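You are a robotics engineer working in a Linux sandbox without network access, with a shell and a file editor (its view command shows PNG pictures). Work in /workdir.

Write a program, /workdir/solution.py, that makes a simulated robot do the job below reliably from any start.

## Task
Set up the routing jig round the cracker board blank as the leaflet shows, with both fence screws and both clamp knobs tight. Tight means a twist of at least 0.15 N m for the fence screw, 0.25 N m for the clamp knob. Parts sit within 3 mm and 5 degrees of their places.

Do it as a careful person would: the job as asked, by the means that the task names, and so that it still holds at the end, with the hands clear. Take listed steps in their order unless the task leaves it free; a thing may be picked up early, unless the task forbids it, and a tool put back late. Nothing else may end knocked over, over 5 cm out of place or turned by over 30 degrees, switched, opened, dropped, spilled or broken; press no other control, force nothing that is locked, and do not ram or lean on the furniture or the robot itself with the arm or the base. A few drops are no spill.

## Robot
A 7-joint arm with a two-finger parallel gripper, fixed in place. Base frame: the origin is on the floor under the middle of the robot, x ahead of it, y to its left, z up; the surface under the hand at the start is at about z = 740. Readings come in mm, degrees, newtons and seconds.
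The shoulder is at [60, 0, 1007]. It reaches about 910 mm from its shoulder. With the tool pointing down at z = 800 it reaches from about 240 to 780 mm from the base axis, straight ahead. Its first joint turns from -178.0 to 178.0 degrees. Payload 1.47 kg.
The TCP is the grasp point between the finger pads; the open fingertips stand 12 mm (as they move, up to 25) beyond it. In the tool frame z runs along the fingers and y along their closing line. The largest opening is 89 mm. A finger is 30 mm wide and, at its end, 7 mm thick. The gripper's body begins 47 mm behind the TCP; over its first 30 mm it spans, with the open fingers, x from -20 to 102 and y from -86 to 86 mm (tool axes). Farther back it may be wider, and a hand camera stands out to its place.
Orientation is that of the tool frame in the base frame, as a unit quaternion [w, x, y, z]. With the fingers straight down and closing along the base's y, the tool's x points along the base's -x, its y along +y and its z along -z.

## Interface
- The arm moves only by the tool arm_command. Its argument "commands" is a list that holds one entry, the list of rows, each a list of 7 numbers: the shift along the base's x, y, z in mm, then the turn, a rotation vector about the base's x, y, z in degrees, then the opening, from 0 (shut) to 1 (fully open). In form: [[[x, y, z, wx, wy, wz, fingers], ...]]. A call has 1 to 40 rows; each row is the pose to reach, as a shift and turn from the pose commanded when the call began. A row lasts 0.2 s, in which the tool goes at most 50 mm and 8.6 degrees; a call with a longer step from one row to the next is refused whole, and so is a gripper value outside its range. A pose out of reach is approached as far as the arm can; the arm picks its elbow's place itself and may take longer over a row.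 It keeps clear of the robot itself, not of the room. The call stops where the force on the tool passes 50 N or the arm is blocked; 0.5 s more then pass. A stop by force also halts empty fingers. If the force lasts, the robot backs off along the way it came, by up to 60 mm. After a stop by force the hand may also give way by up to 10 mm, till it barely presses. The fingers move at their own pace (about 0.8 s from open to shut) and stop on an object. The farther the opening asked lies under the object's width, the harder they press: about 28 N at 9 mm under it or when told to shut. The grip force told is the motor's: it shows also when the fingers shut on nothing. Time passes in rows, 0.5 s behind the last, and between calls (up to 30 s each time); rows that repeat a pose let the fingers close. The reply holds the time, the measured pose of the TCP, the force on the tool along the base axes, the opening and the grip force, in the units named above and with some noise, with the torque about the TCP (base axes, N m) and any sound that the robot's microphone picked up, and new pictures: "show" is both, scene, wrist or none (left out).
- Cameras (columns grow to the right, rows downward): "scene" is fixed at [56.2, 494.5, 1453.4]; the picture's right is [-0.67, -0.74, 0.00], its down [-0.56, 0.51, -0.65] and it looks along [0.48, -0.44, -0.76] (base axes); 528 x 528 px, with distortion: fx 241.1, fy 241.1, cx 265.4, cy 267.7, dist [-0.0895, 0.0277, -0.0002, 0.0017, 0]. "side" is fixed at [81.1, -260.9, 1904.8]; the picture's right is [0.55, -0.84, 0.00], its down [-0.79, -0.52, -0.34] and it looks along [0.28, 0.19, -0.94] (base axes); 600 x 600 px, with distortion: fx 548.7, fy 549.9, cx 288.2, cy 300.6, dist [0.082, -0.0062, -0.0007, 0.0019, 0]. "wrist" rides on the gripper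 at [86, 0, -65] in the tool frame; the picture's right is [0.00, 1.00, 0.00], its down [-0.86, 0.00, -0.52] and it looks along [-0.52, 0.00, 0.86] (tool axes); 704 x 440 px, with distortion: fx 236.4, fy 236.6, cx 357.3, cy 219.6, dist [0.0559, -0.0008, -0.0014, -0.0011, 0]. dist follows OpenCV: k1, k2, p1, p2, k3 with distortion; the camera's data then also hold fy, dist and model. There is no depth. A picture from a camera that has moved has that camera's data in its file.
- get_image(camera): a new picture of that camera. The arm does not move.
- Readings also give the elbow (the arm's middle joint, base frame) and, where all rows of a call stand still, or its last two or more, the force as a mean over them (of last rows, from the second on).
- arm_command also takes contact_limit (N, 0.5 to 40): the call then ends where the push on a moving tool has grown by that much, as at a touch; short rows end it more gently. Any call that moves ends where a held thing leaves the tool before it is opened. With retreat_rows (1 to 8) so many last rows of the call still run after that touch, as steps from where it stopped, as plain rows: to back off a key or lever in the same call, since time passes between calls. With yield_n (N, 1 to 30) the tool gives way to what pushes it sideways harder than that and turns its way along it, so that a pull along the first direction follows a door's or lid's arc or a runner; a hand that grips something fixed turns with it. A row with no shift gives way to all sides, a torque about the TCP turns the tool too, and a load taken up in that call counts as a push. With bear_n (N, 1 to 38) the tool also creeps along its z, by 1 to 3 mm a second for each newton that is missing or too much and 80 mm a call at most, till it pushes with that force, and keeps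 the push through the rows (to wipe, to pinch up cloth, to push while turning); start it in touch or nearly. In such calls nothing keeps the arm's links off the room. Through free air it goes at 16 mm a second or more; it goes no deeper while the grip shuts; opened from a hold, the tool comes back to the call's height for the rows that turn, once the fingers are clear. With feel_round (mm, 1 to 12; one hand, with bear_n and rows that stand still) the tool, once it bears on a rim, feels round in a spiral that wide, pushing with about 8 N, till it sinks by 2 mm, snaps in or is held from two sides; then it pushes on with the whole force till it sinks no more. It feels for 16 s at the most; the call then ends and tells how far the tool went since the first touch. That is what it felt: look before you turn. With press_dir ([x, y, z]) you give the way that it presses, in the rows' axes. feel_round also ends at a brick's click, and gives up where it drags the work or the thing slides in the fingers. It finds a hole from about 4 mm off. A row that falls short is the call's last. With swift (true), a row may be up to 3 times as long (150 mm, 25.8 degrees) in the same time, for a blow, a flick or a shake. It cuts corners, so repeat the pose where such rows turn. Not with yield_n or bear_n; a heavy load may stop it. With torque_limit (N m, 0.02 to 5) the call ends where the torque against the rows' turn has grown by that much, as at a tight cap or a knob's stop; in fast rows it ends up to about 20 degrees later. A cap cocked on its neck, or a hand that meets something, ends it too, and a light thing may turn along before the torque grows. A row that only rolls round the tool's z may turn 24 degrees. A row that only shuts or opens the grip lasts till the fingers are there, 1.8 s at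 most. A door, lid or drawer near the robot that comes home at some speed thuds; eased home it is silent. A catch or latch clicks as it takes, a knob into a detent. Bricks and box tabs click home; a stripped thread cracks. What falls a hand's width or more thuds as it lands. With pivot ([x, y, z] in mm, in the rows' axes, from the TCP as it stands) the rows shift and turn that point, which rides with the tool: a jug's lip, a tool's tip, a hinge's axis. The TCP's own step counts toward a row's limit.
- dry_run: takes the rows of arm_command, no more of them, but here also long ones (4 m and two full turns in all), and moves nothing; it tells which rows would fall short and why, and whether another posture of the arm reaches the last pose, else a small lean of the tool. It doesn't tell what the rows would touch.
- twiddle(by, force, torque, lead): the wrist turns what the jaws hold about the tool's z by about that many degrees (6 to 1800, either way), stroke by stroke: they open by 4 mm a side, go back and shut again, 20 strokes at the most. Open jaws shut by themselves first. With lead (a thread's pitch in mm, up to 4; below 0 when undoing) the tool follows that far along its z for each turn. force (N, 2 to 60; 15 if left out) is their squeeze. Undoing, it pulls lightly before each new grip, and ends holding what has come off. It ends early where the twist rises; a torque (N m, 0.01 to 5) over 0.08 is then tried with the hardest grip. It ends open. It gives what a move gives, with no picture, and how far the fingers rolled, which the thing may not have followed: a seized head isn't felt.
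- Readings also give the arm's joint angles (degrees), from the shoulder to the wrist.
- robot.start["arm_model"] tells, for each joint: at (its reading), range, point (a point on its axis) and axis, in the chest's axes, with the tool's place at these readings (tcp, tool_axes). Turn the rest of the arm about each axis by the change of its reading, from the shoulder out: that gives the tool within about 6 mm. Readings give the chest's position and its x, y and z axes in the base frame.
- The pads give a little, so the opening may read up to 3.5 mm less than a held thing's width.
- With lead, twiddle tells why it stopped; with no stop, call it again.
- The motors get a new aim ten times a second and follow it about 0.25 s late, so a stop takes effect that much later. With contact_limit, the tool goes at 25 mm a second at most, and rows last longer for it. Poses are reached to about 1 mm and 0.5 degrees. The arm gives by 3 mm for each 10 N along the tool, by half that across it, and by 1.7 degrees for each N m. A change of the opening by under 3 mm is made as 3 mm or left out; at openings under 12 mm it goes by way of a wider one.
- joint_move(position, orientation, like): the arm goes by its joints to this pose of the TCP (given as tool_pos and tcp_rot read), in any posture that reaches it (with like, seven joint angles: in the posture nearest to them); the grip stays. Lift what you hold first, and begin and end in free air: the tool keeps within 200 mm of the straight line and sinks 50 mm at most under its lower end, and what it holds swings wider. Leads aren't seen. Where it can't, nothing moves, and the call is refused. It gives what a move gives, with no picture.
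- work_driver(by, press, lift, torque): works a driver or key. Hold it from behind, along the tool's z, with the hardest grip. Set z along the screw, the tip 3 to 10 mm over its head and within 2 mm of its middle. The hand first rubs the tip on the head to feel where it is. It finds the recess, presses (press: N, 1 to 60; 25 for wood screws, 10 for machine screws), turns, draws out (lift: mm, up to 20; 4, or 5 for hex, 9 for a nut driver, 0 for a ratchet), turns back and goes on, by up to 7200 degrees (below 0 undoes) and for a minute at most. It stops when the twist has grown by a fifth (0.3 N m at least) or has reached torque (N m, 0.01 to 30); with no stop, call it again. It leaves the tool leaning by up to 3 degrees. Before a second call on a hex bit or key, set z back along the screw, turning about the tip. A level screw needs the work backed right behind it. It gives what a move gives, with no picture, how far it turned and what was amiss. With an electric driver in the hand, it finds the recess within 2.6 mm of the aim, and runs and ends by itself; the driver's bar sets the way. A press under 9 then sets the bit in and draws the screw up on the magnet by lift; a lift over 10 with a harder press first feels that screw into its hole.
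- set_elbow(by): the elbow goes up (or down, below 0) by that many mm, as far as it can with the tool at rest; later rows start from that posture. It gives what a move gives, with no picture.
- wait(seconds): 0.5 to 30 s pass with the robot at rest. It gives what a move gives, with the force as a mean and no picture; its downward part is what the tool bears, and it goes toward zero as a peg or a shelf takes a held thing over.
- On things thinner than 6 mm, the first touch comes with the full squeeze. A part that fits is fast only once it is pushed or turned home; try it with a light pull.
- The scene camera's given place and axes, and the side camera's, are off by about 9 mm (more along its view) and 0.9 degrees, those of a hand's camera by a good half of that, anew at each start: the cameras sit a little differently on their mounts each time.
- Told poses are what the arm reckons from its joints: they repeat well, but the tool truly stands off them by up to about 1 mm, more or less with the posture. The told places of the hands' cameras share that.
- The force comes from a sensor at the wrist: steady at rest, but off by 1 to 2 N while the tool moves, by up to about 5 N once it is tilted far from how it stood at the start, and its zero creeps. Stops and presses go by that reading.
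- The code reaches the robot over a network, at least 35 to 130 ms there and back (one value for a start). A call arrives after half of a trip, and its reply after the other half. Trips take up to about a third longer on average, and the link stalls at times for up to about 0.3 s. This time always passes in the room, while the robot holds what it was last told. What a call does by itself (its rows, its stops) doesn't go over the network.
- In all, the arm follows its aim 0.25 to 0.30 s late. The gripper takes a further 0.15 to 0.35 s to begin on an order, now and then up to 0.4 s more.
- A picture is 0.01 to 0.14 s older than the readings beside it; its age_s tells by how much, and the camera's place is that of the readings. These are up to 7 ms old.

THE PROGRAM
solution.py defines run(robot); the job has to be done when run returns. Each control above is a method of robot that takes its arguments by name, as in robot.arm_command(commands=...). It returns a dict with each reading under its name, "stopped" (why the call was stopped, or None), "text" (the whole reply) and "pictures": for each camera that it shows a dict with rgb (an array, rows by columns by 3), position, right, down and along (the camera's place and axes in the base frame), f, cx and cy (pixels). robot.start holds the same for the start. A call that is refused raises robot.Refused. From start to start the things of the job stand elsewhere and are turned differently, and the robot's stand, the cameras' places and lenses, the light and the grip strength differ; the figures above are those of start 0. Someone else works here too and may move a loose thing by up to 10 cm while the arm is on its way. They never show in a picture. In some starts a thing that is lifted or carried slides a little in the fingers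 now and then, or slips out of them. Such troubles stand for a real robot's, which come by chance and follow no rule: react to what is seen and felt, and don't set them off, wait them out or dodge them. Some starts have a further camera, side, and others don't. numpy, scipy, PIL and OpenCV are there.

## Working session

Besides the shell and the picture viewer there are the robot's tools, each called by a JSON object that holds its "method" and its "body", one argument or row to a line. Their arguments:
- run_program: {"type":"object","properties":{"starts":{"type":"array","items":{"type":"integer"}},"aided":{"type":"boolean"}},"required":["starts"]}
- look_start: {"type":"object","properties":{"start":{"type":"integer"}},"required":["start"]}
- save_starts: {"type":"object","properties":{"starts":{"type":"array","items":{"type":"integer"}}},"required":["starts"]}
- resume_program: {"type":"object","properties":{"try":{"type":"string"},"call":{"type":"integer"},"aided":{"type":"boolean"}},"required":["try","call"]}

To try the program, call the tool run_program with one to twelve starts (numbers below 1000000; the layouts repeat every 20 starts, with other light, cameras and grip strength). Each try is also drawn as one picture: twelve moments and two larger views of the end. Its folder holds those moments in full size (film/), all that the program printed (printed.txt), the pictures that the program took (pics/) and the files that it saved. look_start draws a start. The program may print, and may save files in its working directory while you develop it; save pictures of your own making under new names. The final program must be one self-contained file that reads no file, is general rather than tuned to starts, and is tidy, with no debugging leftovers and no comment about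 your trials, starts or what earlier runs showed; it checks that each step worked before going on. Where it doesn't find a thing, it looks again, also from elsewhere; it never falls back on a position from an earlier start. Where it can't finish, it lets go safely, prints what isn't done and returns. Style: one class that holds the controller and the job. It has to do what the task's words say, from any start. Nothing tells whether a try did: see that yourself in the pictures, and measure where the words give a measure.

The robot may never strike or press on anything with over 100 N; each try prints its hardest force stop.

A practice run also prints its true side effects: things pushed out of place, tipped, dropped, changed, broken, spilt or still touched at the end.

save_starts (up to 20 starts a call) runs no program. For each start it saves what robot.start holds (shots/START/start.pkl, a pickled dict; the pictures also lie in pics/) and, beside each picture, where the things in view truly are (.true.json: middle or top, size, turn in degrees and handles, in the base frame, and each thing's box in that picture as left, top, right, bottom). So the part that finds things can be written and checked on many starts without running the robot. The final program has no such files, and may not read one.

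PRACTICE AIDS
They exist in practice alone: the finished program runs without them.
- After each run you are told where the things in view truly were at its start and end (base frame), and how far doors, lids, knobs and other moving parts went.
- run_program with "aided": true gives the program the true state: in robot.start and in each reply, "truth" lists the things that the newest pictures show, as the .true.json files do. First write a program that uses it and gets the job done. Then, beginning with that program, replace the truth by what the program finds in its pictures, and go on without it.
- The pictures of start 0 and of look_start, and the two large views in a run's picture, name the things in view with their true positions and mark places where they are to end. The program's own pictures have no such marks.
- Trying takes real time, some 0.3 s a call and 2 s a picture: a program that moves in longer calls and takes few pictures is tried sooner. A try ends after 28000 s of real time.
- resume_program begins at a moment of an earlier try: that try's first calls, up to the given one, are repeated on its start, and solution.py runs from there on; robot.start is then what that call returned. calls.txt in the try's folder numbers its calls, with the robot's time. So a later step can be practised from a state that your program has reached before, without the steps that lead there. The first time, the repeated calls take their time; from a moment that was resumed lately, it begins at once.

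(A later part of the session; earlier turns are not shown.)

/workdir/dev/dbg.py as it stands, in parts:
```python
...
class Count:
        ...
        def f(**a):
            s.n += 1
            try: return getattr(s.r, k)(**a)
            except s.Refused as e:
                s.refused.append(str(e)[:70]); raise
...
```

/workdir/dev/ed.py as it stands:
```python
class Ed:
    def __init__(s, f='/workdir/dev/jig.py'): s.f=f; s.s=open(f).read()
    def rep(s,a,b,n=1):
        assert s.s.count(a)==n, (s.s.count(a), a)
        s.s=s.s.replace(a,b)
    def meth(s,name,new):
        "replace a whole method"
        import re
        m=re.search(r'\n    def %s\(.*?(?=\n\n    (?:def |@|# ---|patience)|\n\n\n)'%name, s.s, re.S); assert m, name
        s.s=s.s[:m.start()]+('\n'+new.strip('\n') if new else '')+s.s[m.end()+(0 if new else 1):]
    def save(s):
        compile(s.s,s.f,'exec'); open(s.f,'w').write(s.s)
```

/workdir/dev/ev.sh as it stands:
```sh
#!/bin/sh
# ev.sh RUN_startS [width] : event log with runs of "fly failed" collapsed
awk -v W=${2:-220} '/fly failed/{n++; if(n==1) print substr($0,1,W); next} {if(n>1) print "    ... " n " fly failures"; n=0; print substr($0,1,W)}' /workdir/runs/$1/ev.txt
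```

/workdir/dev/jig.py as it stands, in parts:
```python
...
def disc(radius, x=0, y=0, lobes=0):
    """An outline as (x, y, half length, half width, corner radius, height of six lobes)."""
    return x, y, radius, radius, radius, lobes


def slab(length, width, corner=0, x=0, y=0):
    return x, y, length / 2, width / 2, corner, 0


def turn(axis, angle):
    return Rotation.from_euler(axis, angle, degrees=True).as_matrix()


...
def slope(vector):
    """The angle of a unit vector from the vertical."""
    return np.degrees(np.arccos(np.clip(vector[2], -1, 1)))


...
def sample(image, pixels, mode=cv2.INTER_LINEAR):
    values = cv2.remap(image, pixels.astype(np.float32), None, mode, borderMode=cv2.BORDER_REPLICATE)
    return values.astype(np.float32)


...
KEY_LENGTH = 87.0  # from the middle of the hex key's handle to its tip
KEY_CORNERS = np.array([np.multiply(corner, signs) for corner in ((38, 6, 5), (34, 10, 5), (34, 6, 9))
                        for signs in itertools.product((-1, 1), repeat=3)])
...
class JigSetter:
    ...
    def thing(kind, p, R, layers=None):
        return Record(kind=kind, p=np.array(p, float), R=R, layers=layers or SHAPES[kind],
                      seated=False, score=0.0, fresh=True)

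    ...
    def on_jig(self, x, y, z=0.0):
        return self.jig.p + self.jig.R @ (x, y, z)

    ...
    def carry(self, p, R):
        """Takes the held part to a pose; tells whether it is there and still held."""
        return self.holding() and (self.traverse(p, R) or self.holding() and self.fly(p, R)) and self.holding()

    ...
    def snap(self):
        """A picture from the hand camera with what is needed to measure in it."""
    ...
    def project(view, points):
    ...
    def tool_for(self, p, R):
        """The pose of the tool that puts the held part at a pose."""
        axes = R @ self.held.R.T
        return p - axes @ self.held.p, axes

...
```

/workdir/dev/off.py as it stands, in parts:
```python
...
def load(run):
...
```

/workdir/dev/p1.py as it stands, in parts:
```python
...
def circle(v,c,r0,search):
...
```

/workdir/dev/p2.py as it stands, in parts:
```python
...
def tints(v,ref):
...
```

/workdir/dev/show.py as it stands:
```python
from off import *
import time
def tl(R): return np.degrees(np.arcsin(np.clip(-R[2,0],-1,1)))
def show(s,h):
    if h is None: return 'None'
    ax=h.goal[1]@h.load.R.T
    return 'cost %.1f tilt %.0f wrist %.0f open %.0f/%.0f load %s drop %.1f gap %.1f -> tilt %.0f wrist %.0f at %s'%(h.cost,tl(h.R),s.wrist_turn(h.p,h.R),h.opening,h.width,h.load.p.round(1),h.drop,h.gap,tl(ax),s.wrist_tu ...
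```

```bash
cd /workdir; echo == 208; dev/ev.sh 024_start208 330 | sed -n '/== key/,$p' | head -70; echo == 214; dev/ev.sh 024_start214 260 | sed -n '/inspect.* key/,$p' | grep -v "gauge" | head -40
```

```text
== 208
#258 498s == key [-45.  57.  87.] 803s real
#265 515s  inspect 7 key 0.70 [474.9  35.   76. ] t0 y0.1 err [-1.3 -1.  37.6] t0
#265 515s   take cost 4.9 tilt 20 wr 140 open 36/20 load [-2.  -0.  10.7] drop 0.0 gap 20.0 -> tilt 20 wr 96 [-45.  57.  87.]
#279 538s   gripped 20.0 off [ 0.2 -0.1 -0.4] F [-0.6  0.2  0.3]
#282 547s   gauge 48 c [-1.8 -0.  10.7] [0.7 0.  1. ] tip [-5.3  0.   3. ] mid err [-1.9  0.7  3.6] t0
#475 796s   insert True [-0  0.9 18.3][0 -0 3] [1 -1.2 18.3][0 -0 3] [0.5 1.3 18.2][0 -0 3] [-1.3 0.1 18.3][0 -0 3] [1.7 -0.1 18.2][0 -0 3] [-0.7 1.6 18.3][-0 -0 3] [-0.2 -1.1 18.3][-0 -1 3] [2.4 0.1 17.8][0 -0 3] [-2.3 1.8 18.3][-0 -1 4] [1 -2.5 18.2][-0 -0 3] [0.8 2.2 18.3][0 -1 3] [-2.4 -0.8 18.4][-0 -0 3] [1.2 -1.7 18.3][0 -
#482 809s  seen_at 3 key 0.55 [-48.   56.3  73.8] t5 y1.3 err [-0.  -0.2 39.4] t2 miss [ -3.   -0.7 -13.2]
#489 821s   scan 9 [522.9  -7.7 -10. ] (160, 160) screw:0.77
#489 821s  inspect 8 NONE for screw 0.42 [522.9  -7.7 -10. ] t59 y-139.2 err [-103.1  -55.    -5.4] t83
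#496 835s  inspect 10 screw 0.78 [469.4  94.4  -5.4] t83 y153.9 err [-0.9 -1.6 -0.8] t83
#496 835s   take cost 7.6 tilt -20 wr -12 open 20/13 load [ 3.6 -0.  27.1] drop 0.0 gap 1.3 -> tilt -20 wr -44 [-80. -55.   6.]
#514 884s   gripped 12.7 off [-0.4  0.   0.4] F [ 0.1 -0.3  0.3]
#522 902s == key [475.1  35.   76. ] 1239s real
#529 914s  inspect 11 key 0.75 [-48.   55.5  71.2] t0 y-0.1 err [-0.8 -0.2 36.8] t2
#529 914s   take cost 4.9 tilt 20 wr 95 open 36/20 load [-2.   0.  10.7] drop 0.0 gap 20.0 -> tilt 20 wr 140 [475.  35.  76.]
#542 935s   gripped 20.0 off [0.  0.4 0.8] F [-0.9 -0.5  0.5]
#545 942s   gauge 62 c [-2.2  0.  10.8] [1.  0.  1.3] tip [-7.6  0.   3.9] mid err [-2.1  0.3  3.6] t2
#803 1277s   insert False [0.4 -0.1 38.1][-0 0 3] [0.2 1.5 38.2][-1 -0 3] [-1.7 0.5 38.4][-1 1 3] [1.3 -0.6 38.1][0 0 3] [-0.9 0.9 38.3][-0 -0 4] [-0.1 -0.8 38.2][-0 0 3] [0.5 0.8 38 ][0 0 3] [2.1 1 37.9][0 0 2] [-2.4 -0 38.3][1 0 3] [1.1 -1.7 38.3][0 -0 3] [-0.3 2.2 38.2][-0 -0 3] [-1.8 -2.1 38.2][0 1 3] [2.6 -0.4 38.1][0 0 2] 
#805 1282s   gauge 63 c [-1.2  0.  12. ] [-0.1  0.  -0.2] tip [-0.7  0.  -0.1] mid err [-2.1  0.5  3.5] t4
#965 1491s   insert True [-0.2 -0.1 38.3][-0 -0 3] [0.9 -0 38.4][0 -0 3] [-0.8 0.5 38.2][-0 -1 3] [0.7 -1.1 38 ][1 -1 3] [-0.1 1.5 38.2][0 -0 3] [-1.4 -0.4 38.2][0 -0 3] [1.3 -0.6 38.2][0 0 3] [-0.5 1.7 38.2][0 0 2] [-0.7 -1.6 38.4][-0 -0 3] [2.4 1.4 38 ][1 0 2] [-2.4 -0.1 38.3][1 1 2] [1.2 -1.5 38.1][0 0 3] [1.1 2.2 38.1][0 0 2
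#973 1508s  seen_at 4 key 0.65 [473.8  35.   75.7] t2 y-0.5 err [-1.3 -1.  37.3] t0 miss [-1.3 -0.  -0.3]
#980 1520s  inspect 12 screw 0.55 [-79.6 -55.2   5.6] t83 y-53.7 err [-0.5 -1.4 -0.8] t83
#980 1520s   take cost 17.2 tilt 20 wr 135 open 29/13 load [-7.6 -0.  28.6] drop 10.2 gap 1.3 -> tilt -63 wr 54 [-45.  57.  16.]
#994 1539s   gripped 12.7 off [-0.  -0.5  0.8] F [ 0.  -0.1  0. ]
#1017 1572s   insert True [-0.1 -0.1 17 ][0 -0 -0] [-0.1 -0.1 17 ][0 -0 -0] [0.2 0.5 9.8][-0 0 2]
#1024 1586s  seen_at 5 screw 0.74 [-44.6  57.2  15.8] t1 y176.3 err [-0.2 -1.6 -1.6] t0 miss [ 0.4  0.2 -0.2]
#1079 1686s   spin True 0.00 [-273 w12.7>12.7 T0.01] -0.01 [-301 w12.7>12.7 T0.00] 0.01 [-300 w12.7>12.7 T-0.01] 0.00 [-300 w12.7>12.7 T0.02] -0.01 [-300 w12.7>12.7 T0.05] 0.00 [-301 w12.7>12.7 T0.03]
#1084 1696s  seen_at 6 screw 0.50 [-45.4  56.9  10.8] t2 y176.5 err [-0.4 -0.8 -1.6] t0 miss [-0.4 -0.1 -0.2]
#1091 1709s  inspect 13 key 0.70 [474.4  34.8  76. ] t0 y0.0 err [-1.5 -1.6 37.6] t0
#1091 1709s   take cost 4.9 tilt 20 wr 139 open 36/20 load [-2.   0.  10.7] drop 0.0 gap 20.0 -> tilt 20 wr 140 [474.  35.  76.]
#1105 1735s   gripped 20.0 off [-0.1  0.1  0.5] F [-0.3  0.4  0.1]
#1106 1738s   drive (45, 57, 11) arc 25 tilt 20
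#1108 1744s   gauge 78 c [-2.   0.  10.7] [1.2 0.  2.2] tip [-4.8  0.   4.2] mid err [-2.2  0.3  3.7] t0
#1148 1828s   gauge 79 c [-0.8  0.  13. ] [-0.1  0.  -0.4] tip [-1.2  0.  -0.1] mid err [-2.4  0.5  3.9] t4
#1174 1884s   gauge 80 c [-0.9  0.  12.6] [0.  0.  0.1] tip [ 0.4  0.  -0. ] mid err [-3.3  1.   3.9] t5
#1200 1934s   gauge 81 c [-0.9  0.  12.7] [0. 0. 0.] tip [-0.1  0.   0.1] mid err [-2.5  0.6  3.5] t5
#1218 1973s   gauge 82 c [-0.9  0.  12.7] [0.  0.  0.1] tip [0.3 0.  0. ] mid err [-2.9  0.8  3.7] t5
#1244 2023s   gauge 83 c [-0.8  0.  12.8] [-0.1  0.  -0.2] tip [-0.1  0.  -0.2] mid err [-2.7  1.7  4.2] t5
#1273 2091s   gauge 84 c [-0.9  0.  12.6] [0.2 0.  0.5] tip [1.4 0.  0.2] mid err [-3.1  1.5  4.5] t5
#1299 2145s   gauge 85 c [-0.8  0.  13.1] [-0.3  0.  -0.6] tip [ 0.1  0.  -0.7] mid err [-3.   1.3  4.1] t5
#1332 2221s   gauge 86 c [-1.1  0.  12.5] [0.1 0.  0.2] tip [-0.   0.   0.2] mid err [-3.2  1.1  4.3] t5
#1355 2269s   gauge 87 c [-1.   0.  12.7] [-0.1  0.  -0.2] tip [ 0.7  0.  -0.5] mid err [-2.5  1.4  3.5] t5
#1381 2318s   gauge 88 c [-1.1  0.  12.4] [0.2 0.  0.6] tip [0.5 0.  0.5] mid err [-2.4  0.8  4.3] t5
#1399 2357s   gauge 89 c [-0.9  0.  13. ] [-0.3  0.  -0.9] tip [-0.3  0.  -0.9] mid err [-2.4  1.   3.9] t5
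#1417 2395s   gauge 90 c [-1.2  0.  12.2] [0.  0.  0.1] tip [-0.1  0.   0.1] mid err [-3.3  0.9  4.2] t5
#1443 2450s   gauge 91 c [-1.2  0.  12.3] [0.  0.  0.1] tip [0.1 0.  0. ] mid err [-3.2  1.4  4.6] t5
#1468 2501s   gauge 92 c [-1.2  0.  12.3] [-0.1  0.  -0.4] tip [-0.   0.  -0.4] mid err [-3.1  1.   4.2] t5
#1486 2540s   gauge 93 c [-1.3  0.  12. ] [0.2 0.  0.6] tip [0.2 0.  0.6] mid err [-3.2  1.7  4.8] t5
#1496 2560s   drive False 0.02 [-0.3 0.6 -1.9]>[-1.1 0.3 -1.9]-72 0.02 [-1.2 -0.3 -1.8]>[-1.8 0.9 -1.8]-72 0.04 [1.2 -1.3 -1.9]>[0.5 0. -1.9]-72 0.03 [1.  1.3 -1.8]>[-0.2 2.3 -1.8]-71 0.02 [-0.1 -1.1 -2. ]>[-1. -2.2 -2. ]-72 0.03 [1.5 -0.2 -1.6]>[0.1 1.5 -1.5]-72 0.02 [-0.8 1.4 -1.5]>[-2.3 1.8 -9.5]-72 0.01 0.02 [2.7 1.2 -1.8]>[
#1496 2560s   drive (-45, 57, 11) arc 25 tilt 17
#1498 2563s   gauge 94 c [-1.1  0.  12.5] [-0.2  0.  -0.4] tip [-0.   0.  -0.4] mid err [-2.8  1.   4.1] t5
#1525 2619s   gauge 95 c [-1.2  0.  12.2] [-0.1  0.  -0. ] tip [ 1.   0.  -0.4] mid err [-3.2  1.1  4.5] t6
#1550 2671s   gauge 96 c [-1.3  0.  12.2] [-0.1  0.  -0.3] tip [ 0.7  0.  -0.6] mid err [-2.9  1.   3.9] t5
#1577 2726s   gauge 97 c [-1.4  0.  11.9] [0.2 0.  0.6] tip [0.6 0.  0.5] mid err [-3.   1.   4.9] t5
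#1602 2776s   gauge 98 c [-1.2  0.  12.5] [-0.1  0.  -0.1] tip [ 0.5  0.  -0.3] mid err [-3.3  1.4  4.4] t5
#1625 2829s   gauge 99 c [-1.3  0.  12.4] [0.1 0.  0.2] tip [0.3 0.  0.1] mid err [-2.7  1.5  4.9] t4
#1652 2884s   gauge 100 c [-1.2  0.  12.6] [-0.   0.  -0.1] tip [ 0.1  0.  -0.2] mid err [-2.8  1.5  5. ] t5
#1686 2966s   gauge 101 c [-1.3  0.  12.5] [-0.1  0.  -0.1] tip [ 0.8  0.  -0.4] mid err [-2.4  1.2  5.3] t5
#1704 3005s   gauge 102 c [-1.3  0.  12.4] [-0.1  0.  -0.3] tip [ 0.1  0.  -0.4] mid err [-2.   1.1  5.1] t5
#1730 3055s   gauge 103 c [-1.5  0.  12.1] [0.  0.  0.1] tip [0.1 0.  0. ] mid err [-2.4  1.8  5. ] t4
#1766 3134s   gauge 104 c [-1.4  0.  12.2] [-0.1  0.  -0.1] tip [ 0.7  0.  -0.4] mid err [-2.6  0.7  5.5] t5
#1784 3173s   gauge 105 c [-1.5  0.  12.1] [-0.  0. -0.] tip [ 0.1  0.  -0.1] mid err [-2.6  0.9  4.7] t5
#1809 3223s   gauge 106 c [-1.5  0.  12.1] [ 0.  0. -0.] tip [-0.1  0.   0. ] mid err [-2.3  1.4  5.1] t4
#1835 3274s   gauge 107 c [-1.5  0.  12.1] [-0.  0.  0.] tip [ 0.4  0.  -0.1] mid err [-3.   1.   4.5] t4
#1852 3308s   gauge 108 c [-1.5  0.  12.1] [0. 0. 0.] tip [ 0.2  0.  -0.1] mid err [-2.7  1.   4.6] t4
#1878 3359s   gauge 109 c [-1.5  0.  12.1] [ 0.  0. -0.] tip [-0.4  0.   0.2] mid err [-3.   1.2  5.4] t4
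#1888 3380s   drive False 0.03 [-1.1 -0.6 -3.2]>[-1.6  0.3 -10. ]-72 0.04 [1.1 -0.9 -2.1]>[1.1 -0.5 -2. ]-72 0.05 [0.1 2.2 -2.3]>[0.6  2.2 -10.2]-72 0.04 0.05 [1.5 0.6 -2. ]>[1.  0.5 -2. ]-72 0.04 0.04 [-0.2 -1.2 -1.7]>[-1.5 -1.4 -1.7]-72 0.05 [2.3 -2.8 -1.7]>[1.4 -3.2 -1.7]-72 0.05 [-0.6 3.4 -1.5]>[-1.1 3.7 -9.5]-72 0.03 0.04 [
#1890 3383s   gauge 110 c [-1.5  0.  12.1] [-0.   0.  -0.1] tip [ 0.   0.  -0.1] mid err [-2.7  1.5  4.9] t4
#1918 3427s   insert True [-0.8 0.5 37.6][0 -0 3] [-0.8 0.5 37.6][0 -0 3] [-0.8 0.5 37.5][-0 -0 3] [-0.8 0.3 37 ][-0 -0 3] [4.4 0.8 35.1][-0 0 2] [1.7 0.5 -2.7][-4 -2 3]
#1927 3446s   scan 15 [476.1  34.3  72.4] (160, 160) key:0.31
== 214
#353 651s  inspect 5 key 0.63 [475.   35.3  76. ] t0 y0.3 err [ 0.3  0.7 38.8] t0
#353 651s   take cost 4.0 tilt 10 wr 137 open 36/20 load [-2.  -0.  10.7] drop 0.0 gap 20.0 -> tilt 10 wr 137 [475.  35.  76.]
#363 669s   gripped 20.1 off [-0.5  0.   0.6] F [-0.1  0.1  0. ]
#364 672s   drive (45, 57, 11) arc 25 tilt 10
#703 1358s    STOP stopped in row 16: the torque grew by the amount asked; the commanded pose is now the measured one [ 0.5  0.2 -0.5]
#713 1369s   drive True 0.01 [-0.  0.3 -1.5]>[-0.4 -0. -1.5]-72 0.01 [0.4 1.7 -1.6]>[0.2 1.6 -1.5]-72 0.02 [-1.5 -0. -1.4]>[-1.4 -0.4 -1.5]-72 0.01 [1.1 -0.9 -1.6]>[0.4 -1.6 -1.5]-72 0.00 [-0.8 1.3 -1.6]>[-0.4 1.5 -1.4]-72 0.00 [-1.4 -1.5 -1.5]>[-1. -1.4 -1.8]
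#713 1369s   drive (-45, 57, 11) arc 25 tilt 6
#1115 2198s   drive False 0.01 [0.  0.3 -1.9]>[-0.2 -0. -2. ]-72 0.01 [1.2 -0.1 -2. ]>[0.3 0. -2. ]-72 0.01 [-0.6 2. -2. ]>[-1.1 1.7 -2.1]-72 0.00 [-1.3 -1.1 -1.9]>[-0.8 -1.1 -1.9]-72 0.01 [0.6 1.4 -1.9]>[0.4 1.8 -1.9]-72 0.00 [-1.8 0.8 -1.9]>[-2.1 0.1 -2. ]-7
#1221 2333s   insert False [0.2 0.2 38 ][0 -0 2] [-0.4 -1.2 38 ][0 0 3] [1.8 0.5 37.8][0 0 3] [-0.4 1 37.9][0 0 3] [1 -1.1 37.9][1 0 3] [-0.3 1.4 37.8][0 0 3] [-1.2 -0 37.8][0 0 3] [0.3 1.7 37.9][1 -0 3] [-0.8 -2.2 38 ][-1 -0 3] [1.7 0.5 37.7][-1 1 3] [1.7 0.4
#1478 2655s   insert False [-0.6 -0.4 38.1][0 -0 3] [0.6 -0.9 37.9][0 -0 2] [1.1 1.2 37.8][0 0 3] [-0.7 -0.2 38.1][0 -0 2] [1.1 0.5 37.9][0 -0 3] [-2.1 -0.1 38 ][-0 0 3] [-0.2 -0.8 38.2][0 0 3] [2 -0.4 37.8][0 0 3] [0.1 2.2 37.9][1 0 3] [-0.5 -1.9 38.2][0 -0 3
#1521 2715s   insert False [0.1 0.1 37.8][0 -0 3] [-0.7 -1 37.8][0 0 3] [2.2 0 37.5][0 0 1] [2.2 0 37.5][0 0 2] [2.4 0.2 37.5][0 -0 3] [1.9 -0.3 37.5][-0 0 3] [1.4 0.5 37.5][1 -0 2] [4.4 0.9 36.5][-0 -0 1]
#1521 2715s   put aside
#1535 2745s   scan 7 [  0.1 -55.3  85. ] (160, 160) key:0.48
#1535 2745s  inspect 6 NONE for key 0.36 [  0.1 -55.3  85. ] t1 y-0.0 err [10.8 -2.4 74.8] t90
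#1542 2758s  inspect 8 key 0.52 [ 34.6 -76.1  10.3] t94 y75.3 err [-10.  -36.9   0.1] t90
#1542 2758s == key [475.   35.3  76. ] 3365s real
#1549 2769s  inspect 9 key 0.46 [ 34.8 -76.   10.7] t94 y75.4 err [ -9.9 -37.1   0.5] t90
#1549 2769s   take cost 19.0 tilt 30 wr -93 open 92/76 load [6.  0.  9.7] drop 0.0 gap 0.8 -> tilt -64 wr 47 [475.  35.  76.]
#1563 2790s   gripped 76.0 off [ 1.4 -0.9 -0.2] F [1.9 1.2 5.5]
#1810 3101s   insert False [0.4 -0.3 41.1][-0 -0 3] [1.5 -0.5 41 ][-0 -0 3] [0.7 0.3 41.2][0 -0 3] [-0.9 -0.9 41.1][-0 -0 3] [1.2 0.4 41.2][0 -0 3] [-0.6 0.6 41.1][0 -0 3] [-0.3 -1.2 41 ][0 -0 3] [1.7 -1.8 41.1][-1 0 3] [-0.2 2.2 41.2][-0 -0 3] [-0.6 -2.3 41.1
#2064 3408s   insert False [0.3 0 40.9][-0 -0 3] [-0.4 -1.3 41 ][-0 -0 3] [0.5 0 41.1][0 -0 3] [0.3 1.1 41.2][0 -1 3] [0 -1.4 40.9][-0 -0 3] [0.6 1.1 41 ][-0 0 2] [-0.7 0.4 41 ][-0 -0 3] [-1.3 1.4 41 ][-0 -0 3] [0.1 -2.3 40.8][-0 0 3] [1.2 1.9 41.1][-0 -0 3] [
#2225 3607s   insert True [0.5 0.1 41 ][-0 -0 3] [0.6 -1.7 40.8][-0 -0 3] [1.2 0.6 40.9][-0 -0 3] [-1.2 0.6 41 ][-1 0 3] [0.5 -0.9 40.6][-0 -0 3] [0.5 1.9 41 ][-0 0 3] [-0.7 -0.8 41 ][-0 -0 3] [-1.7 -0.8 41.1][-0 -0 3] [2.3 -0.6 40.9][-0 -0 3] [-1.4 1.5 41 ][-
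#2233 3623s  seen_at 5 key 0.57 [475.2  33.1  75.5] t1 y179.9 err [-0.9  0.5 38.3] t2 miss [ 0.2 -2.2 -0.5]
#2240 3632s  inspect 10 key 0.57 [475.1  33.   76. ] t0 y179.4 err [-1.   0.6 38.8] t2
#2240 3632s   take cost 5.7 tilt 30 wr 136 open 36/20 load [-2.   0.  10.7] drop 0.0 gap 20.0 -> tilt 30 wr 137 [475.  33.  76.]
#2251 3652s   gripped 20.5 off [ 0.  -0.   0.7] F [0.5 0.  1.3]
#2252 3655s   drive (-45, 57, 11) arc 25 tilt 30
#2836 5034s   drive False 0.01 [0.8 0.6 -4.3]>[1.2 0.3 -4.4]-72 [1.2 0.3 -4.4]>[1.3 0.7 -4.1]-119 0.00 [0.2 -0.1 -4.5]>[0.2 0.5 -4.3]-71 [0.2 0.5 -4.3]>[-0.1 -0.4 -4.4]-119 -0.01 [0.1 0.1 -4.4]>[-0.3 -0.1 -4.3]-72 [-0.3 -0.1 -4.3]>[-0.5 0.4 -4.4]-119 -0.01 [-0
#2860 5072s   insert True [-0.4 0.6 35.9][0 -0 -0] [-0.4 0.6 35.8][0 -0 0] [-2.1 -0.2 0 ][-4 -1 2]
#2869 5086s   scan 12 [473.   32.8  75.9] (160, 160) key:0.31
#2869 5086s  inspect 11 NONE for key 0.36 [473.   32.8  75.9] t1 y179.3 err [ 7.8 99.7 42.7] t170
#2876 5103s   scan 14 [564.7  25.5  -2. ] (160, 160) key:0.33
#2876 5103s  inspect 13 NONE for key 0.26 [564.7  25.5  -2. ] t180 y157.5 err [  0.4   8.  -35.2] t170
#2883 5117s   scan 16 [565.   25.1  -2. ] (160, 160) key:0.40
#2883 5117s  inspect 15 NONE for key 0.28 [565.   25.1  -2. ] t180 y158.5 err [  0.1   7.7 -35.2] t170
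#2900 5145s   scan 17 [ 0. 30.  0.] (600, 270) fence: blank:0.65 template:0.66 key:0.39 bar:0.73,0.69 knob:0.76,0.64 post:0.57,0.53 peg:0.74,0.68,0.59 screw: socket:0.82,0.79,0.77,0.76,0.68,0.52,0.46
#2907 5189s   scan 19 [564.8  25.   -2. ] (160, 160) key:0.34
#2907 5189s  inspect 18 NONE for key 0.33 [564.8  25.   -2. ] t180 y157.1 err [ -0.1   7.9 -35.2] t170
#2914 5203s   scan 21 [565.1  25.1  -2. ] (160, 160) key:0.38
#2914 5203s  inspect 20 NONE for key 0.29 [565.1  25.1  -2. ] t180 y158.3 err [  0.1   7.6 -35.2] t170
```

```bash
cd /workdir; for s in 200 201 207 212 205 214 208 202 210; do echo == $s; grep -E "drive (True|False)" runs/024_start$s/ev.txt | python3 -c "
import sys,re
for l in sys.stdin:
    m=re.findall(r'\[([^\]]*)\]>\[([^\]]*)\](-?\d+!?)',l)
    print(l.split('drive')[0],l.split('drive')[1].split()[0],len(m),'rolls; last:',' | '.join('%s > %s %s'%x for x in m[-3:]), l.split('!')[-1].strip()[-40:] if '!' in l else '')
"; grep -m2 gauge runs/024_start$s/ev.txt | cut -c1-140; done
```

```text
== 200
#430 766s    True 4 rolls; last: 0.8 1.6 -0.7 > 0.7 2.4 -0.9 -71 | -1.9 -0. -0.8 > -1.6 -0.9 -0.7 -72 | 1.2 -1.1 -1.1 > 2.5 -1.1 -3.5 -23! 0.03 0.23 0.44 0.43
#453 809s    True 2 rolls; last: -0.1 0.1 -1.1 > 0.  0.2 -1.  -72 | 1.5 0.2 -1.2 > 2. -0.4 -4.2 -32! 0.02 0.38 0.38
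#388 692s   gauge 49 c [-1.7 -0.  10.7] [0.7 0.  1.2] tip [-3.9  0.   1.9] mid err [-0.8 -0.1  0.7] t1
#432 770s   gauge 50 c [-1.  -0.  11.9] [0.  0.  0.1] tip [-0.3  0.   0.1] mid err [-0.2  0.4  0.9] t3
== 201
#562 1003s    True 13 rolls; last: -0.1 3. -1.3 > -0.5 2.9 -1.  -72 | -2.1 -2.1 -1.2 > -2.5 -2.4 -1.1 -72 | 2.9 -0.4 -1.6 > 2.2 -2.4 -5.1 -68! 0.01 0.19 0.20 0.21 0.23 0.25 0.24 0.27
#672 1216s    True 12 rolls; last: 0.4 3.2 -1.4 > 0.3 2.6 -1.6 -72 | -2.7 -1.8 -1.6 > -2.5 -1.7 -1.5 -71 | 3.8 1. -2.7 > 3.3 -0.9 -4.8 -52! 0.03 0.37 0.37
#437 771s   gauge 51 c [-1.7  0.  10.7] [0.9 0.  1.8] tip [-4.   0.   2.5] mid err [-1.3  0.6  1.5] t0
#480 854s   gauge 52 c [-0.8  0.  12.5] [0.1 0.  0.2] tip [-0.2  0.   0.3] mid err [-0.7  0.4  2.3] t3
== 207
#441 816s    True 8 rolls; last: -0.3 -1.4 -0.8 > -0.5 -1.5 -0.8 -72 | 1.7 -0.2 -0.8 > 1.  1. -0.9 -72 | 2.3 1.2 -1.  > 3.5 -0.3 -4.4 -25! 0.02 0.08 0.39 0.37
#557 1034s    True 12 rolls; last: 0.7 2.5 -0.5 > -0.3 2.7 -0.7 -72 | -2.5 -2.4 -0.6 > -1.8 -1.9 -0.6 -72 | 3.6 1.5 -1.8 > 2.7 -1.3 -4.8 -59! 0.02 0.11 0.30 0.25 0.28
#364 674s   gauge 47 c [-1.4  0.  10.6] [0.3 0.  0.5] tip [-3.5  0.   1.1] mid err [-1.  -1.8  1.3] t1
#407 758s   gauge 48 c [-1.1  0.  11.1] [0. 0. 0.] tip [-0.6  0.   0.1] mid err [-0.9 -0.9  0.8] t3
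== 212
#479 871s    True 10 rolls; last: 2.5 1.4 -1.6 > 1.8 2.6 -1.5 -72 | -2.9 0.9 -1.4 > -3.2 2. -1.3 -72 | 2.2 -2.6 -1.4 > 2.7 -3.7 -5.5 -54! 0.01 0.11 0.22 0.24 0.27 0.25 0.29
#627 1166s    True 17 rolls; last: 2.  2.2 -1.8 > 1.1 2.8 -1.5 -72 | -3.2 -0.2 -1.7 > -3.7 -0.6 -1.6 -72 | 2.9 -1.4 -1.9 > 3.4 -2.1 -6.2 -53! 0.01 0.20 0.40 0.40
#380 690s   gauge 50 c [-2.5  0.  10.8] [0.6 0.  0.8] tip [-5.3  0.   1.7] mid err [-2.1 -0.5  1.2] t1
#423 774s   gauge 51 c [-2.   0.  11.6] [0.1 0.  0.3] tip [0.9 0.  0.2] mid err [-2.3  0.2  2. ] t4
== 205
#647 1300s    False 32 rolls; last: -2.4 -0.1 -2.8 > -1.9 -0. -2.8 -120 | -1.3 0. -2.7 > -2.5 -0.1 -2.6 -72 | 2.3 1.7 -2.8 > 1.7 0.9 -2.6 -72 
#648 1301s    False 0 rolls; last:  
#1243 2391s    True 39 rolls; last: 1.5 1.9 1.6 > 0.7 1.8 1.5 -71 | -2.1 0.5 1.5 > -2.5 0.8 1.5 -72 | 2.2 -1.6 1.5 > 1.6 -2.8 -2.1 -51!  0.22 0.23 0.24 0.25 0.25 0.28 0.24 0.29
#1308 2510s    True 6 rolls; last: 1.2 -1. -1.6 > 0.3 -0. -1.5 -72 | -0.8 0.9 -1.4 > -1.4 0.7 -1.4 -72 | -0.3 -1.1 1.3 > -0.7 -1.2 -2.9 -44! 0.02 0.05 0.26 0.25 0.28
#384 708s   gauge 47 c [-2.   0.  10.7] [1.1 0.  2.1] tip [-5.5  0.   4.2] mid err [-2.4  0.   2.9] t0
#411 764s   gauge 48 c [-0.9  0.  12.9] [0.1 0.  0.2] tip [0.3 0.  0.1] mid err [-2.5  0.2  3.6] t4
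== 214
#713 1369s    True 38 rolls; last: 3.5 -0.9 -1.9 > 2.7 -4.1 -3.  -71 | 2.7 -4.1 -3.  > 3.4 -2.6 -1.9 -120 | 4.5 -1.4 -1.8 > 3.7 -3.1 -6.  -52! 0.02 0.15 0.34 0.28
#1115 2198s    False 44 rolls; last: -1.9 3.9 -1.9 > -2.6 3.7 -9.9 -72 | 0.8 -3.9 -1.9 > 1. -4. -2.1 -72 | 2.6 3.6 -1.9 > 3.2 2.9 -2.  -72 
#2836 5034s    False 56 rolls; last: 3.2 -1.7 -4.  > 2.7 -2. -4.  -72 | 2.7 -2. -4.  > 2.6 -1.7 -12.1 -119 | 4.4 -2.4 -4.  > 2.3 -0.5 -11.8 -72 
#366 678s   gauge 47 c [-2.3 -0.  10.8] [0.9 0.  2. ] tip [-4.6  0.   2.8] mid err [-1.4 -1.   2. ] t1
#409 762s   gauge 48 c [-1.5 -0.  12.8] [0. 0. 0.] tip [0.1 0.  0. ] mid err [-1.2 -0.4  1.8] t3
== 208
#1496 2560s    False 32 rolls; last: 4.2 0.1 -1.9 > 2.5 0.4 -1.8 -72 | 3.2 3.5 -1.4 > 1.9 5. -9.4 -72 | 2.8 -2.8 -2.1 > 0.3 -2.2 -2.3 -72 
#1888 3380s    False 32 rolls; last: 4.2 0.8 -2.5 > 3.2 0.6 -2.4 -72 | 1.3 -3.3 -2.4 > -0.1 -3.7 -2.4 -72 | 1.9 3.7 -2.3 > 2.3  3.6 -10.1 -72 
#282 547s   gauge 48 c [-1.8 -0.  10.7] [0.7 0.  1. ] tip [-5.3  0.   3. ] mid err [-1.9  0.7  3.6] t0
#545 942s   gauge 62 c [-2.2  0.  10.8] [1.  0.  1.3] tip [-7.6  0.   3.9] mid err [-2.1  0.3  3.6] t2
== 202
#551 1045s    True 16 rolls; last: 0.  3.8 -1.3 > -0.6 2.9 -1.4 -72 | -1.6 -2.2 -1.2 > -1.7 -2.9 -1.1 -72 | 4. -0.1 -3.3 > 3.7 -0.1 -6.6 -10! 0.00 0.01 0.16 0.21 0.29 0.25 0.27
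#847 1626s    True 31 rolls; last: 0.8 -4.4 -1.7 > 0.8 -5. -1.8 -72 | 2.5 4. -2.1 > 2.2 3.7 -2.  -72 | 3.9 -1.9 -2.2 > 4.4 -2.9 -6.7 -43! 0.04 0.29 0.28
#404 768s   gauge 52 c [-1.8 -0.  10.6] [0.9 0.  1.6] tip [-4.6  0.   3.4] mid err [-1.5  0.2  1.5] t0
#447 851s   gauge 53 c [-0.9 -0.  12.2] [0.1 0.  0.2] tip [0.8 0.  0. ] mid err [-0.4 -0.6  2.1] t4
== 210
#372 684s    True 1 rolls; last: -1.2 0.5 0.6 > -0.7 1.6 -2.3 -21! 0.03 0.39 0.37
#451 833s    True 8 rolls; last: -1.6 0.1 -0.5 > -0.9 -0.2 -0.6 -72 | 0.8 -2.1 -0.4 > 0.8 -1.4 -0.8 -72 | -2.2 0.5 -1.1 > -1.9 2.1 -5.1 -42! -0.02 0.06 0.30 0.28
#356 659s   gauge 47 c [-1.4 -0.  10.6] [0.6 0.  1.3] tip [-4.3  0.   2. ] mid err [-0.7 -0.3  1.8] t1
#374 688s   gauge 48 c [-0.8 -0.  11.9] [0.9 0.  1.7] tip [-4.9  0.   2.2] mid err [-1.   0.5  0.4] t1
```

```bash
cd /workdir/dev; cat > o41.py <<'E'
from show import *
ims=[]
for run,k in (('024_start200',0),('024_start208',0),('024_start207',0),('024_start219',0)):
    s,V,D=load(run); i,a,b=D['gauges'][k]; v=V[i]
    def world(k): return s.thing('key',v.p+v.R@k.p,v.R@k.R)
    z=6; c=s.project(v,world(a).p-87*world(a).R[:,2]); c[1]+=50
    M=np.array([[z,0,z*(25-c[0])],[0,z,z*(75-c[1])]])
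    im=np.clip(cv2.warpAffine(v.rgb,M,(50*z,150*z),flags=cv2.INTER_CUBIC),0,255).astype(np.uint8)
    for k,col in ((a,(0,255,0)),(b,(255,0,255))):
        w=world(k); ang=np.radians(np.arange(0,360,30))
        P=np.vstack([KEY_CORNERS,np.c_[3.2*np.cos(ang),3.2*np.sin(ang),-87+0*ang]])
        for q in s.project(v,w.p+P@w.R.T)*z+M[:,2]: cv2.circle(im,(int(q[0]),int(q[1])),2,col,-1)
    ims.append(im)
cv2.imwrite('/tmp/f.png',np.hstack(ims)[...,::-1])
E
python o41.py
```

```text
(no output)
```

View /tmp/f.png

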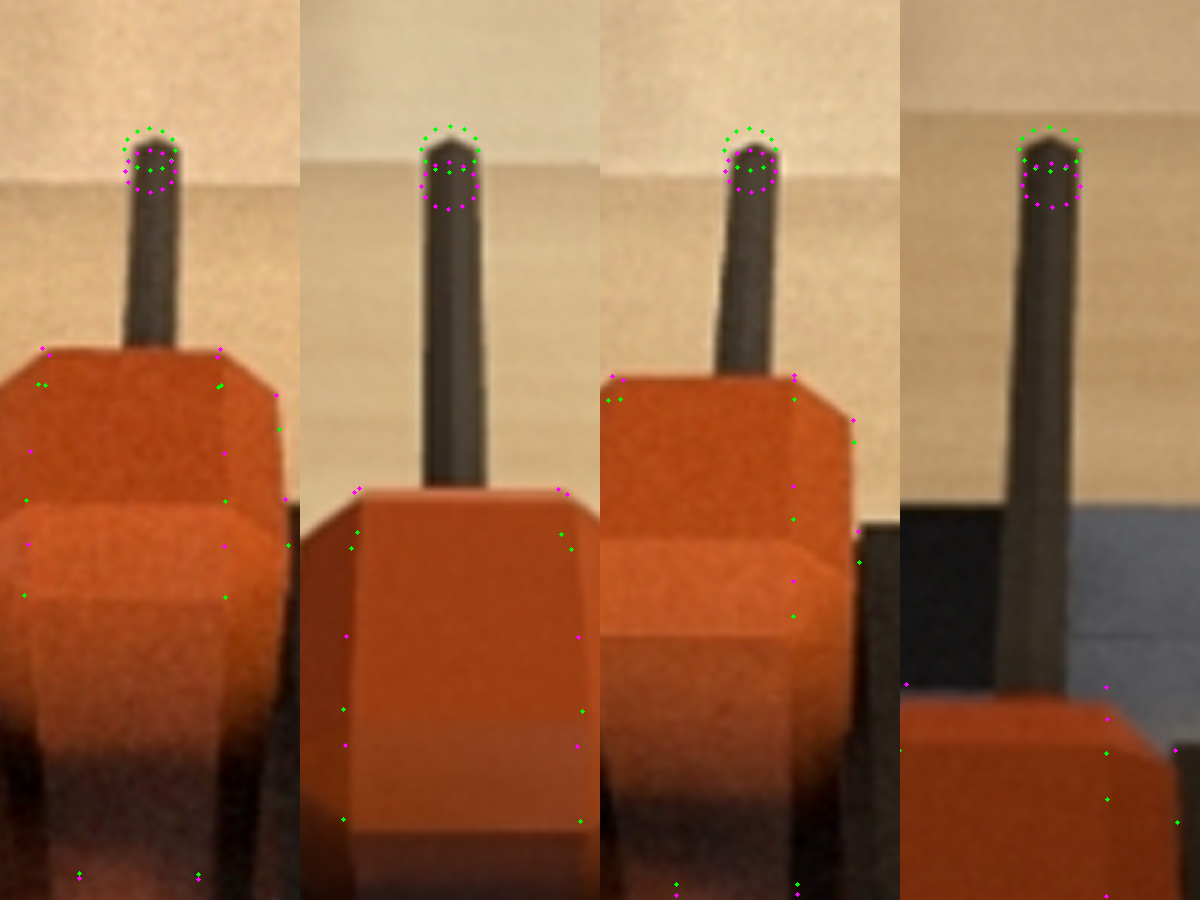

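```bash
cd /workdir/dev; python - <<'E'
from ed import Ed
e=Ed()
e.rep('''KEY_CORNERS = np.array([np.multiply(corner, signs) for corner in ((38, 6, 5), (34, 10, 5), (34, 6, 9))
                        for signs in itertools.product((-1, 1), repeat=3)])
''','''KEY_CORNERS = np.array([(a * x, b * y, z) for a, b in itertools.product((-1, 1), repeat=2)
                        for x, y, z in ((38, 6, -9), (34, 10, -9), (38, 6, 5), (34, 10, 5), (34, 6, 9))])
''')
e.rep('''    "key": [(-5, 5, slab(76, 20, 6)), (5, 9, slab(68, 12)), (-9, -5, slab(68, 12)),
            (-KEY_LENGTH, -9, disc(3.2))],
''','''    "key": [(-9, 5, slab(76, 20, 6)), (5, 9, slab(68, 12)), (-KEY_LENGTH, -9, disc(3.2))],
''')
e.rep("SHAPES[kind][3 * len(rows):]","SHAPES[kind][2 * len(rows):]")
e.save()
E
cat > o42.py <<'E'
from show import *
import glob
def meas(s,view,key):
    eye = (view.eye - view.p) @ view.R
    angles = np.arange(0, 85, 0.1)
    fan = eye * (1, 0, 1) + 165 * np.c_[-np.sin(np.radians(angles)), 0 * angles, np.cos(np.radians(angles))]
    pixels = s.project(view, view.p + (fan + np.array([(0, y, 0) for y in (-1, 0, 1)])[:, None]) @ view.R.T)
    orange=sample(view.tints['orange'],pixels).mean(0)/255; rgb=sample(view.rgb,pixels).mean(0); grey=rgb.mean(1)
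    points = np.vstack([KEY_CORNERS, [(side, 0, -KEY_LENGTH) for side in (-3, 3)]])
    rays = key.p + points @ key.R.T - eye
    seen = np.degrees(np.arctan2(-rays[:, 0], rays[:, 2])); exp=np.array([seen[:-2].min(), seen[:-2].max(), seen[-2:].min()])
    rise = ndimage.gaussian_filter1d(orange, 4, order=1)
    near, far = ((sign * rise * np.exp(-((angles - at) / 12) ** 2)).argmax() for sign, at in zip((1, -1), exp))
    line=grey[near-3::-1]; level=(np.median(line[:15])+np.percentile(line[:250],80))/2
    tip=near-3-np.cumsum(level-line).argmax()
    return angles[[near,far,tip]]-exp, exp, rgb, orange
strips=[]
for run in sorted(glob.glob('/workdir/runs/024_*')):
    run=run.split('/')[-1]; s,V,D=load(run); base=None; lastb=None; out=[]
    for i,a,b in D['gauges']:
        if lastb is None or not np.allclose(a.p,lastb.p): base=a; out.append('\n   grip tilt %.0f:'%np.degrees(np.arcsin(a.R[0,2]))); n=0
        lastb=b; n+=1
        if n>4 or abs(base.R[1,0])>0.5: continue
        r,exp,rgb,o=meas(s,V[i],base); out.append(str(r.round(1)))
        if n==1:
            st=np.vstack([np.tile(rgb[None],(24,1,1)),np.tile((o*255)[None,:,None],(8,1,3)),np.zeros((6,850,3))])
            for x in exp: st[-6:,int(x*10)%850]=(0,255,0)
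            strips.append(st)
    print(run,' '.join(out))
cv2.imwrite('/tmp/f.png',np.vstack(strips)[...,::-1].astype(np.uint8))
E
python o42.py
```

```text
024_start200 
   grip tilt -10: [0.2 0.  0.5] [0.1 0.1 0.5] [0.1 0.3 0.7]
024_start201 
   grip tilt -10: [-0.1 -0.2  0.2] [-0.3 -0.2  0.1] [ 0.  -0.2  0.2] [-0.   0.2  0.5]
024_start202 
   grip tilt -20: [-0.4  0.1  0.3] [-0.4 -0.1  0.4] [-0.3  0.   0.3] [-0.5 -0.3  0.3]
024_start205 
   grip tilt -20: [-1.3  0.1  0.1] [-1.3 -0.1 -0. ] [-0.4 -0.3 -0.7] [-0.3 -0.3 -0.7] 
   grip tilt -35: 
   grip tilt -20: [-1.4 -0.3  0.9] [-1.4 -0.2 -0.2] [-1.1 -0.3 -0.5] [-1.1 -0.3 -0.6] 
   grip tilt -20: [-1.   0.   0.1] [ 0.8 -2.5  3.4] 
   grip tilt 64:
024_start207 
   grip tilt -10: [0.7 0.3 0.7] [0.6 0.3 0.6] [0.7 0.4 0.8] [0.9 0.5 0.7]
024_start208 
   grip tilt -20: [-0.2  0.4  0.5] 
   grip tilt -20: [-0.7  0.6  1.4] [-0.7  0.8  1.2] 
   grip tilt -20: [-0.9 -0.1  0.2] [-0.8  0.2  0.2] [-0.8  0.1 -0. ] [-0.8  0.1 -0.1]
024_start210 
   grip tilt -10: [0.2 0.1 0.5] [-2.   0.1  1.7] [-2.   0.2  1.9] [-3.1  1.1  3.4] 
   grip tilt -10: [-18.9 -18.9  -8.4] [-18.9 -18.9  -8.4] [-18.9 -18.9  -8.4]
024_start212 
   grip tilt -10: [0.2 0.4 0.3] [0.2 0.1 0.3] [0.3 0.1 0.4] [0.1 0.  0.2]
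024_start214 
   grip tilt -10: [-0.3 -0.1  0.4] [-0.3 -0.   0.2] [-0.4 -0.2  0.1] [-0.5 -0.2  0.1] 
   grip tilt 64: 
   grip tilt -30: [-3.7 -1.1  4.5] [-3.8 -1.2 17.3] [-4.1 -1.2 14.6] [-4.1 -1.2 14.2]
024_start219 
   grip tilt -30: [-1.7  0.2 19.4] [-2.4 -1.6 14. ] [-1.3  1.9 14.8]
```

View /tmp/f.png

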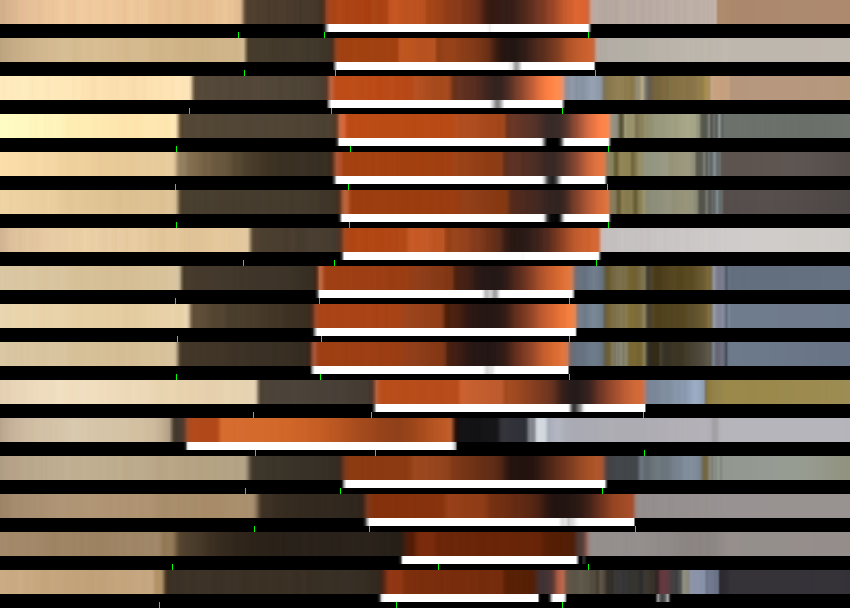

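```bash
cd /workdir/runs; ls 024_start208 | head; sed -n '1908,1920p' 024_start208/calls.txt | cut -c1-330; echo; sed -n '152,167p' 024_start219/calls.txt | cut -c1-330; grep -n "STOP" 024_*/ev.txt | grep -v "torque grew" | cut -c1-200
```

```text
calls.txt
ev.txt
film
film.png
log.pkl
pics
printed.txt
solution.py
1908 3409.7 s arm_command
1909 3410.6 s arm_command
1910 3412.7 s arm_command
1911 3413.9 s arm_command
1912 3414.7 s arm_command
1913 3418.1 s arm_command
1914 3419.3 s arm_command
1915 3420.2 s arm_command
1916 3425.6 s arm_command
1917 3426.9 s arm_command
1918 3427.7 s arm_command
1919 3429.1 s arm_command
1920 3431.8 s arm_command

152 269.9 s arm_command
153 271.1 s arm_command
154 272.4 s arm_command
155 273.2 s arm_command
156 276.0 s arm_command
157 277.2 s arm_command
158 278.0 s arm_command
159 279.4 s arm_command
160 280.6 s arm_command
161 281.4 s arm_command
162 282.5 s arm_command
163 283.5 s arm_command
164 286.0 s joint_move
165 286.8 s arm_command
166 288.2 s joint_move
167 289.0 s arm_command
024_start205/ev.txt:39:#647 1300s    STOP stopped in row 6: the held thing left the tool; the commanded pose is now the measured one [0.6 0.8 0.4]
024_start205/ev.txt:120:#1649 3049s    STOP stopped in row 18: the held thing left the tool; the commanded pose is now the measured one [0.4 0.4 0.1]
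024_start210/ev.txt:48:#493 911s    STOP stopped in row 7: the held thing left the tool; the commanded pose is now the measured one [-0.8 -1.  -0.8]
024_start219/ev.txt:14:#166 282s    STOP stopped in row 4: the held thing left the tool; the commanded pose is now the measured one [-0.3 -0.4  1. ]
```

```bash
cd /workdir/dev; python - <<'E'
from ed import Ed
e=Ed()
e.meth('gauge','''
    def key_bearings(self, key, eye):
        """The directions in which a held key's near end, far end and tip lie from the camera."""
        points = np.vstack([KEY_CORNERS, [(side, 0, -KEY_LENGTH) for side in (-2, 2)]])
        rays = key.p + points @ key.R.T - eye
        seen = np.degrees(np.arctan2(-rays[:, 0], rays[:, 2]))
        return np.array([seen[:-2].min(), seen[:-2].max(), seen[-2:].min()])

    def sight_key(self, view, eye):
        """The bearings of the held key as a view shows them, and how far each can be trusted."""
        angles = np.arange(0, 85, 0.1)
        fan = eye * (1, 0, 1) + 165 * np.c_[-np.sin(np.radians(angles)), 0 * angles, np.cos(np.radians(angles))]
        pixels = self.project(view, view.p + (fan + np.array([(0, y, 0) for y in (-1, 0, 1)])[:, None]) @ view.R.T)
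        orange, light = (ndimage.gaussian_filter1d(sample(image, pixels).mean(0), 3, order=1)
                         for image in (view.tints["orange"], np.float32(view.rgb.mean(2))))
        likely = np.exp(-((angles - self.key_bearings(self.held, eye)[:, None]) / 12) ** 2)
        near, far = (orange * likely[0]).argmax(), (-orange * likely[1]).argmax()
        darkening = -light * likely[2] * (angles < angles[near] - 0.8)
        steps = np.nonzero((darkening == ndimage.maximum_filter1d(darkening, 9)) & (darkening > 0.6 * darkening.max()))
        tip = steps[0].max(initial=0)
        return angles[[near, far, tip]], np.array([1.5, 3.0, 4.0 * (darkening[tip] > 1)])

    def gauge(self):
        """Measures how the held key sits in the fingers, where it may have slid or swivelled."""
        key = self.held
        facing = self.jig.R @ turn("z", 90 * np.sign(key.R[0, 0]))
        if abs(key.R[1, 0]) > 0.5 or not self.carry(*self.tool_for(self.on_jig(0, -50, KEY_LENGTH + 25), facing)):
            return
        view = self.snap()
        eye = (view.eye - view.p) @ view.R
        seen, trust = self.sight_key(view, eye)

        def slid(x):
            return self.thing("key", key.p + (x[0], 0, x[1]), turn("y", x[2]) @ key.R)

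        def misses(x, slack):
            return np.r_[trust * (self.key_bearings(slid(x), eye) - seen), x / slack]

        for slack in (0.5, 0.5, 0.5), (2, 4, 6):
            fit = least_squares(misses, np.zeros(3), args=[slack])
            if fit.cost < 4:
                break
        if (abs(fit.x) < (12, 14, 25)).all():
            self.held = slid(fit.x)
''')
e.rep('''            astray = ((hold.p - self.p) * (1, 1, 0)) @ hold.R * (1, 0, 1)
''','''            astray = ((hold.p - self.p) * (1, 1, hold.gap >= NEAR_GROUND)) @ hold.R * (1, 0, 1)
''')
e.rep("(hold.gap + 1.5 if hold.gap < 2.2 else 0)","(hold.gap + 1.5 if hold.gap < NEAR_GROUND else 0)")
e.rep('''THREAD_PITCH = 1.25
''','''NEAR_GROUND = 2.2  # fingers that are to come this near the ground feel for it first
THREAD_PITCH = 1.25
''')
e.save()
E
cat > o43.py <<'E'
from show import *
import glob,re
for run in sorted(glob.glob('/workdir/runs/024_*')):
    run=run.split('/')[-1]; s,V,D=load(run); lastb=None; out=[]
    s.carry=lambda *a:True
    for i,a,b in D['gauges']:
        if lastb is None or not np.allclose(a.p,lastb.p): s.held=base=a; out.append('\n   grip tilt %.0f:'%np.degrees(np.arcsin(a.R[0,2]))); n=0
        lastb=b; n+=1
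        if n>4 or abs(base.R[1,0])>0.5: continue
        v=V[i]; s.snap=lambda:v; s.gauge(); k=s.held
        tip=lambda k:k.p-87*k.R[:,2]
        o=[o for o in v.truth if 'key' in o['name']]
        w=v.R@(tip(k)-tip(base)); hor=w@(v.R[:,0]*(1,1,0))/np.linalg.norm(v.R[:2,0])
        out.append('(%.1f %.1f t%.0f/%s)'%(hor,w[2],slope((v.R@k.R)[:,2]),o and o[0]['tilt']))
    print(run,' '.join(out))
E
python o43.py
```

```text
024_start200 
   grip tilt -10: (-0.4 0.1 t0/1) (-0.6 0.1 t3/3) (-0.9 0.2 t3/2)
024_start201 
   grip tilt -10: (0.3 -0.1 t0/0) (0.5 -0.2 t4/3) (0.5 -0.2 t4/4) (0.0 -0.0 t3/2)
024_start202 
   grip tilt -20: (-0.1 -0.0 t0/0) (-0.0 -0.1 t4/4) (-0.0 -0.1 t3/3) (0.1 -0.3 t4/4)
024_start205 
   grip tilt -20: (0.1 -0.3 t0/0) (0.4 -0.4 t4/4) (1.9 -0.4 t5/6) (2.6 -0.4 t4/5) 
   grip tilt -35: 
   grip tilt -20: (0.3 -0.5 t0/2) (0.8 -0.7 t4/4) (1.6 -0.7 t4/5) (1.9 -0.6 t4/4) 
   grip tilt -20: (0.1 -0.2 t0/1) (-14.4 -8.4 t2/27) 
   grip tilt 64:
024_start207 
   grip tilt -10: (-0.7 0.3 t0/1) (-0.7 0.4 t2/3) (-1.0 0.6 t3/3) (-1.2 0.7 t3/3)
024_start208 
   grip tilt -20: (-0.5 0.2 t0/0) 
   grip tilt -20: (-3.5 0.3 t2/2) (-3.1 0.1 t3/4) 
   grip tilt -20: (0.3 -0.3 t0/0) (0.3 -0.2 t4/4) (0.7 -0.2 t5/5) (0.7 -0.2 t5/5)
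024_start210 
   grip tilt -10: (-0.2 0.1 t0/1) (-6.1 -2.0 t1/1) (-6.2 -2.4 t3/3) (-12.0 -2.2 t1/2) 
   grip tilt -10: (0.0 0.0 t1/0) (0.0 0.0 t1/0) (0.0 0.0 t1/0)
024_start212 
   grip tilt -10: (0.0 0.2 t0/1) (0.1 0.3 t4/4) (-0.0 0.3 t3/4) (0.3 0.2 t3/3)
024_start214 
   grip tilt -10: (0.0 -0.1 t0/1) (0.1 -0.1 t3/3) (0.4 -0.3 t4/4) (0.5 -0.3 t4/4) 
   grip tilt 64: 
   grip tilt -30: (-4.4 -4.0 t2/2) (-3.6 -4.5 t2/4) (-3.1 -4.6 t2/5) (-2.1 -4.8 t2/5)
024_start219 
   grip tilt -30: (-0.6 -0.2 t0/1) (3.8 -3.1 t6/9) (5.4 3.2 t1/12)
```

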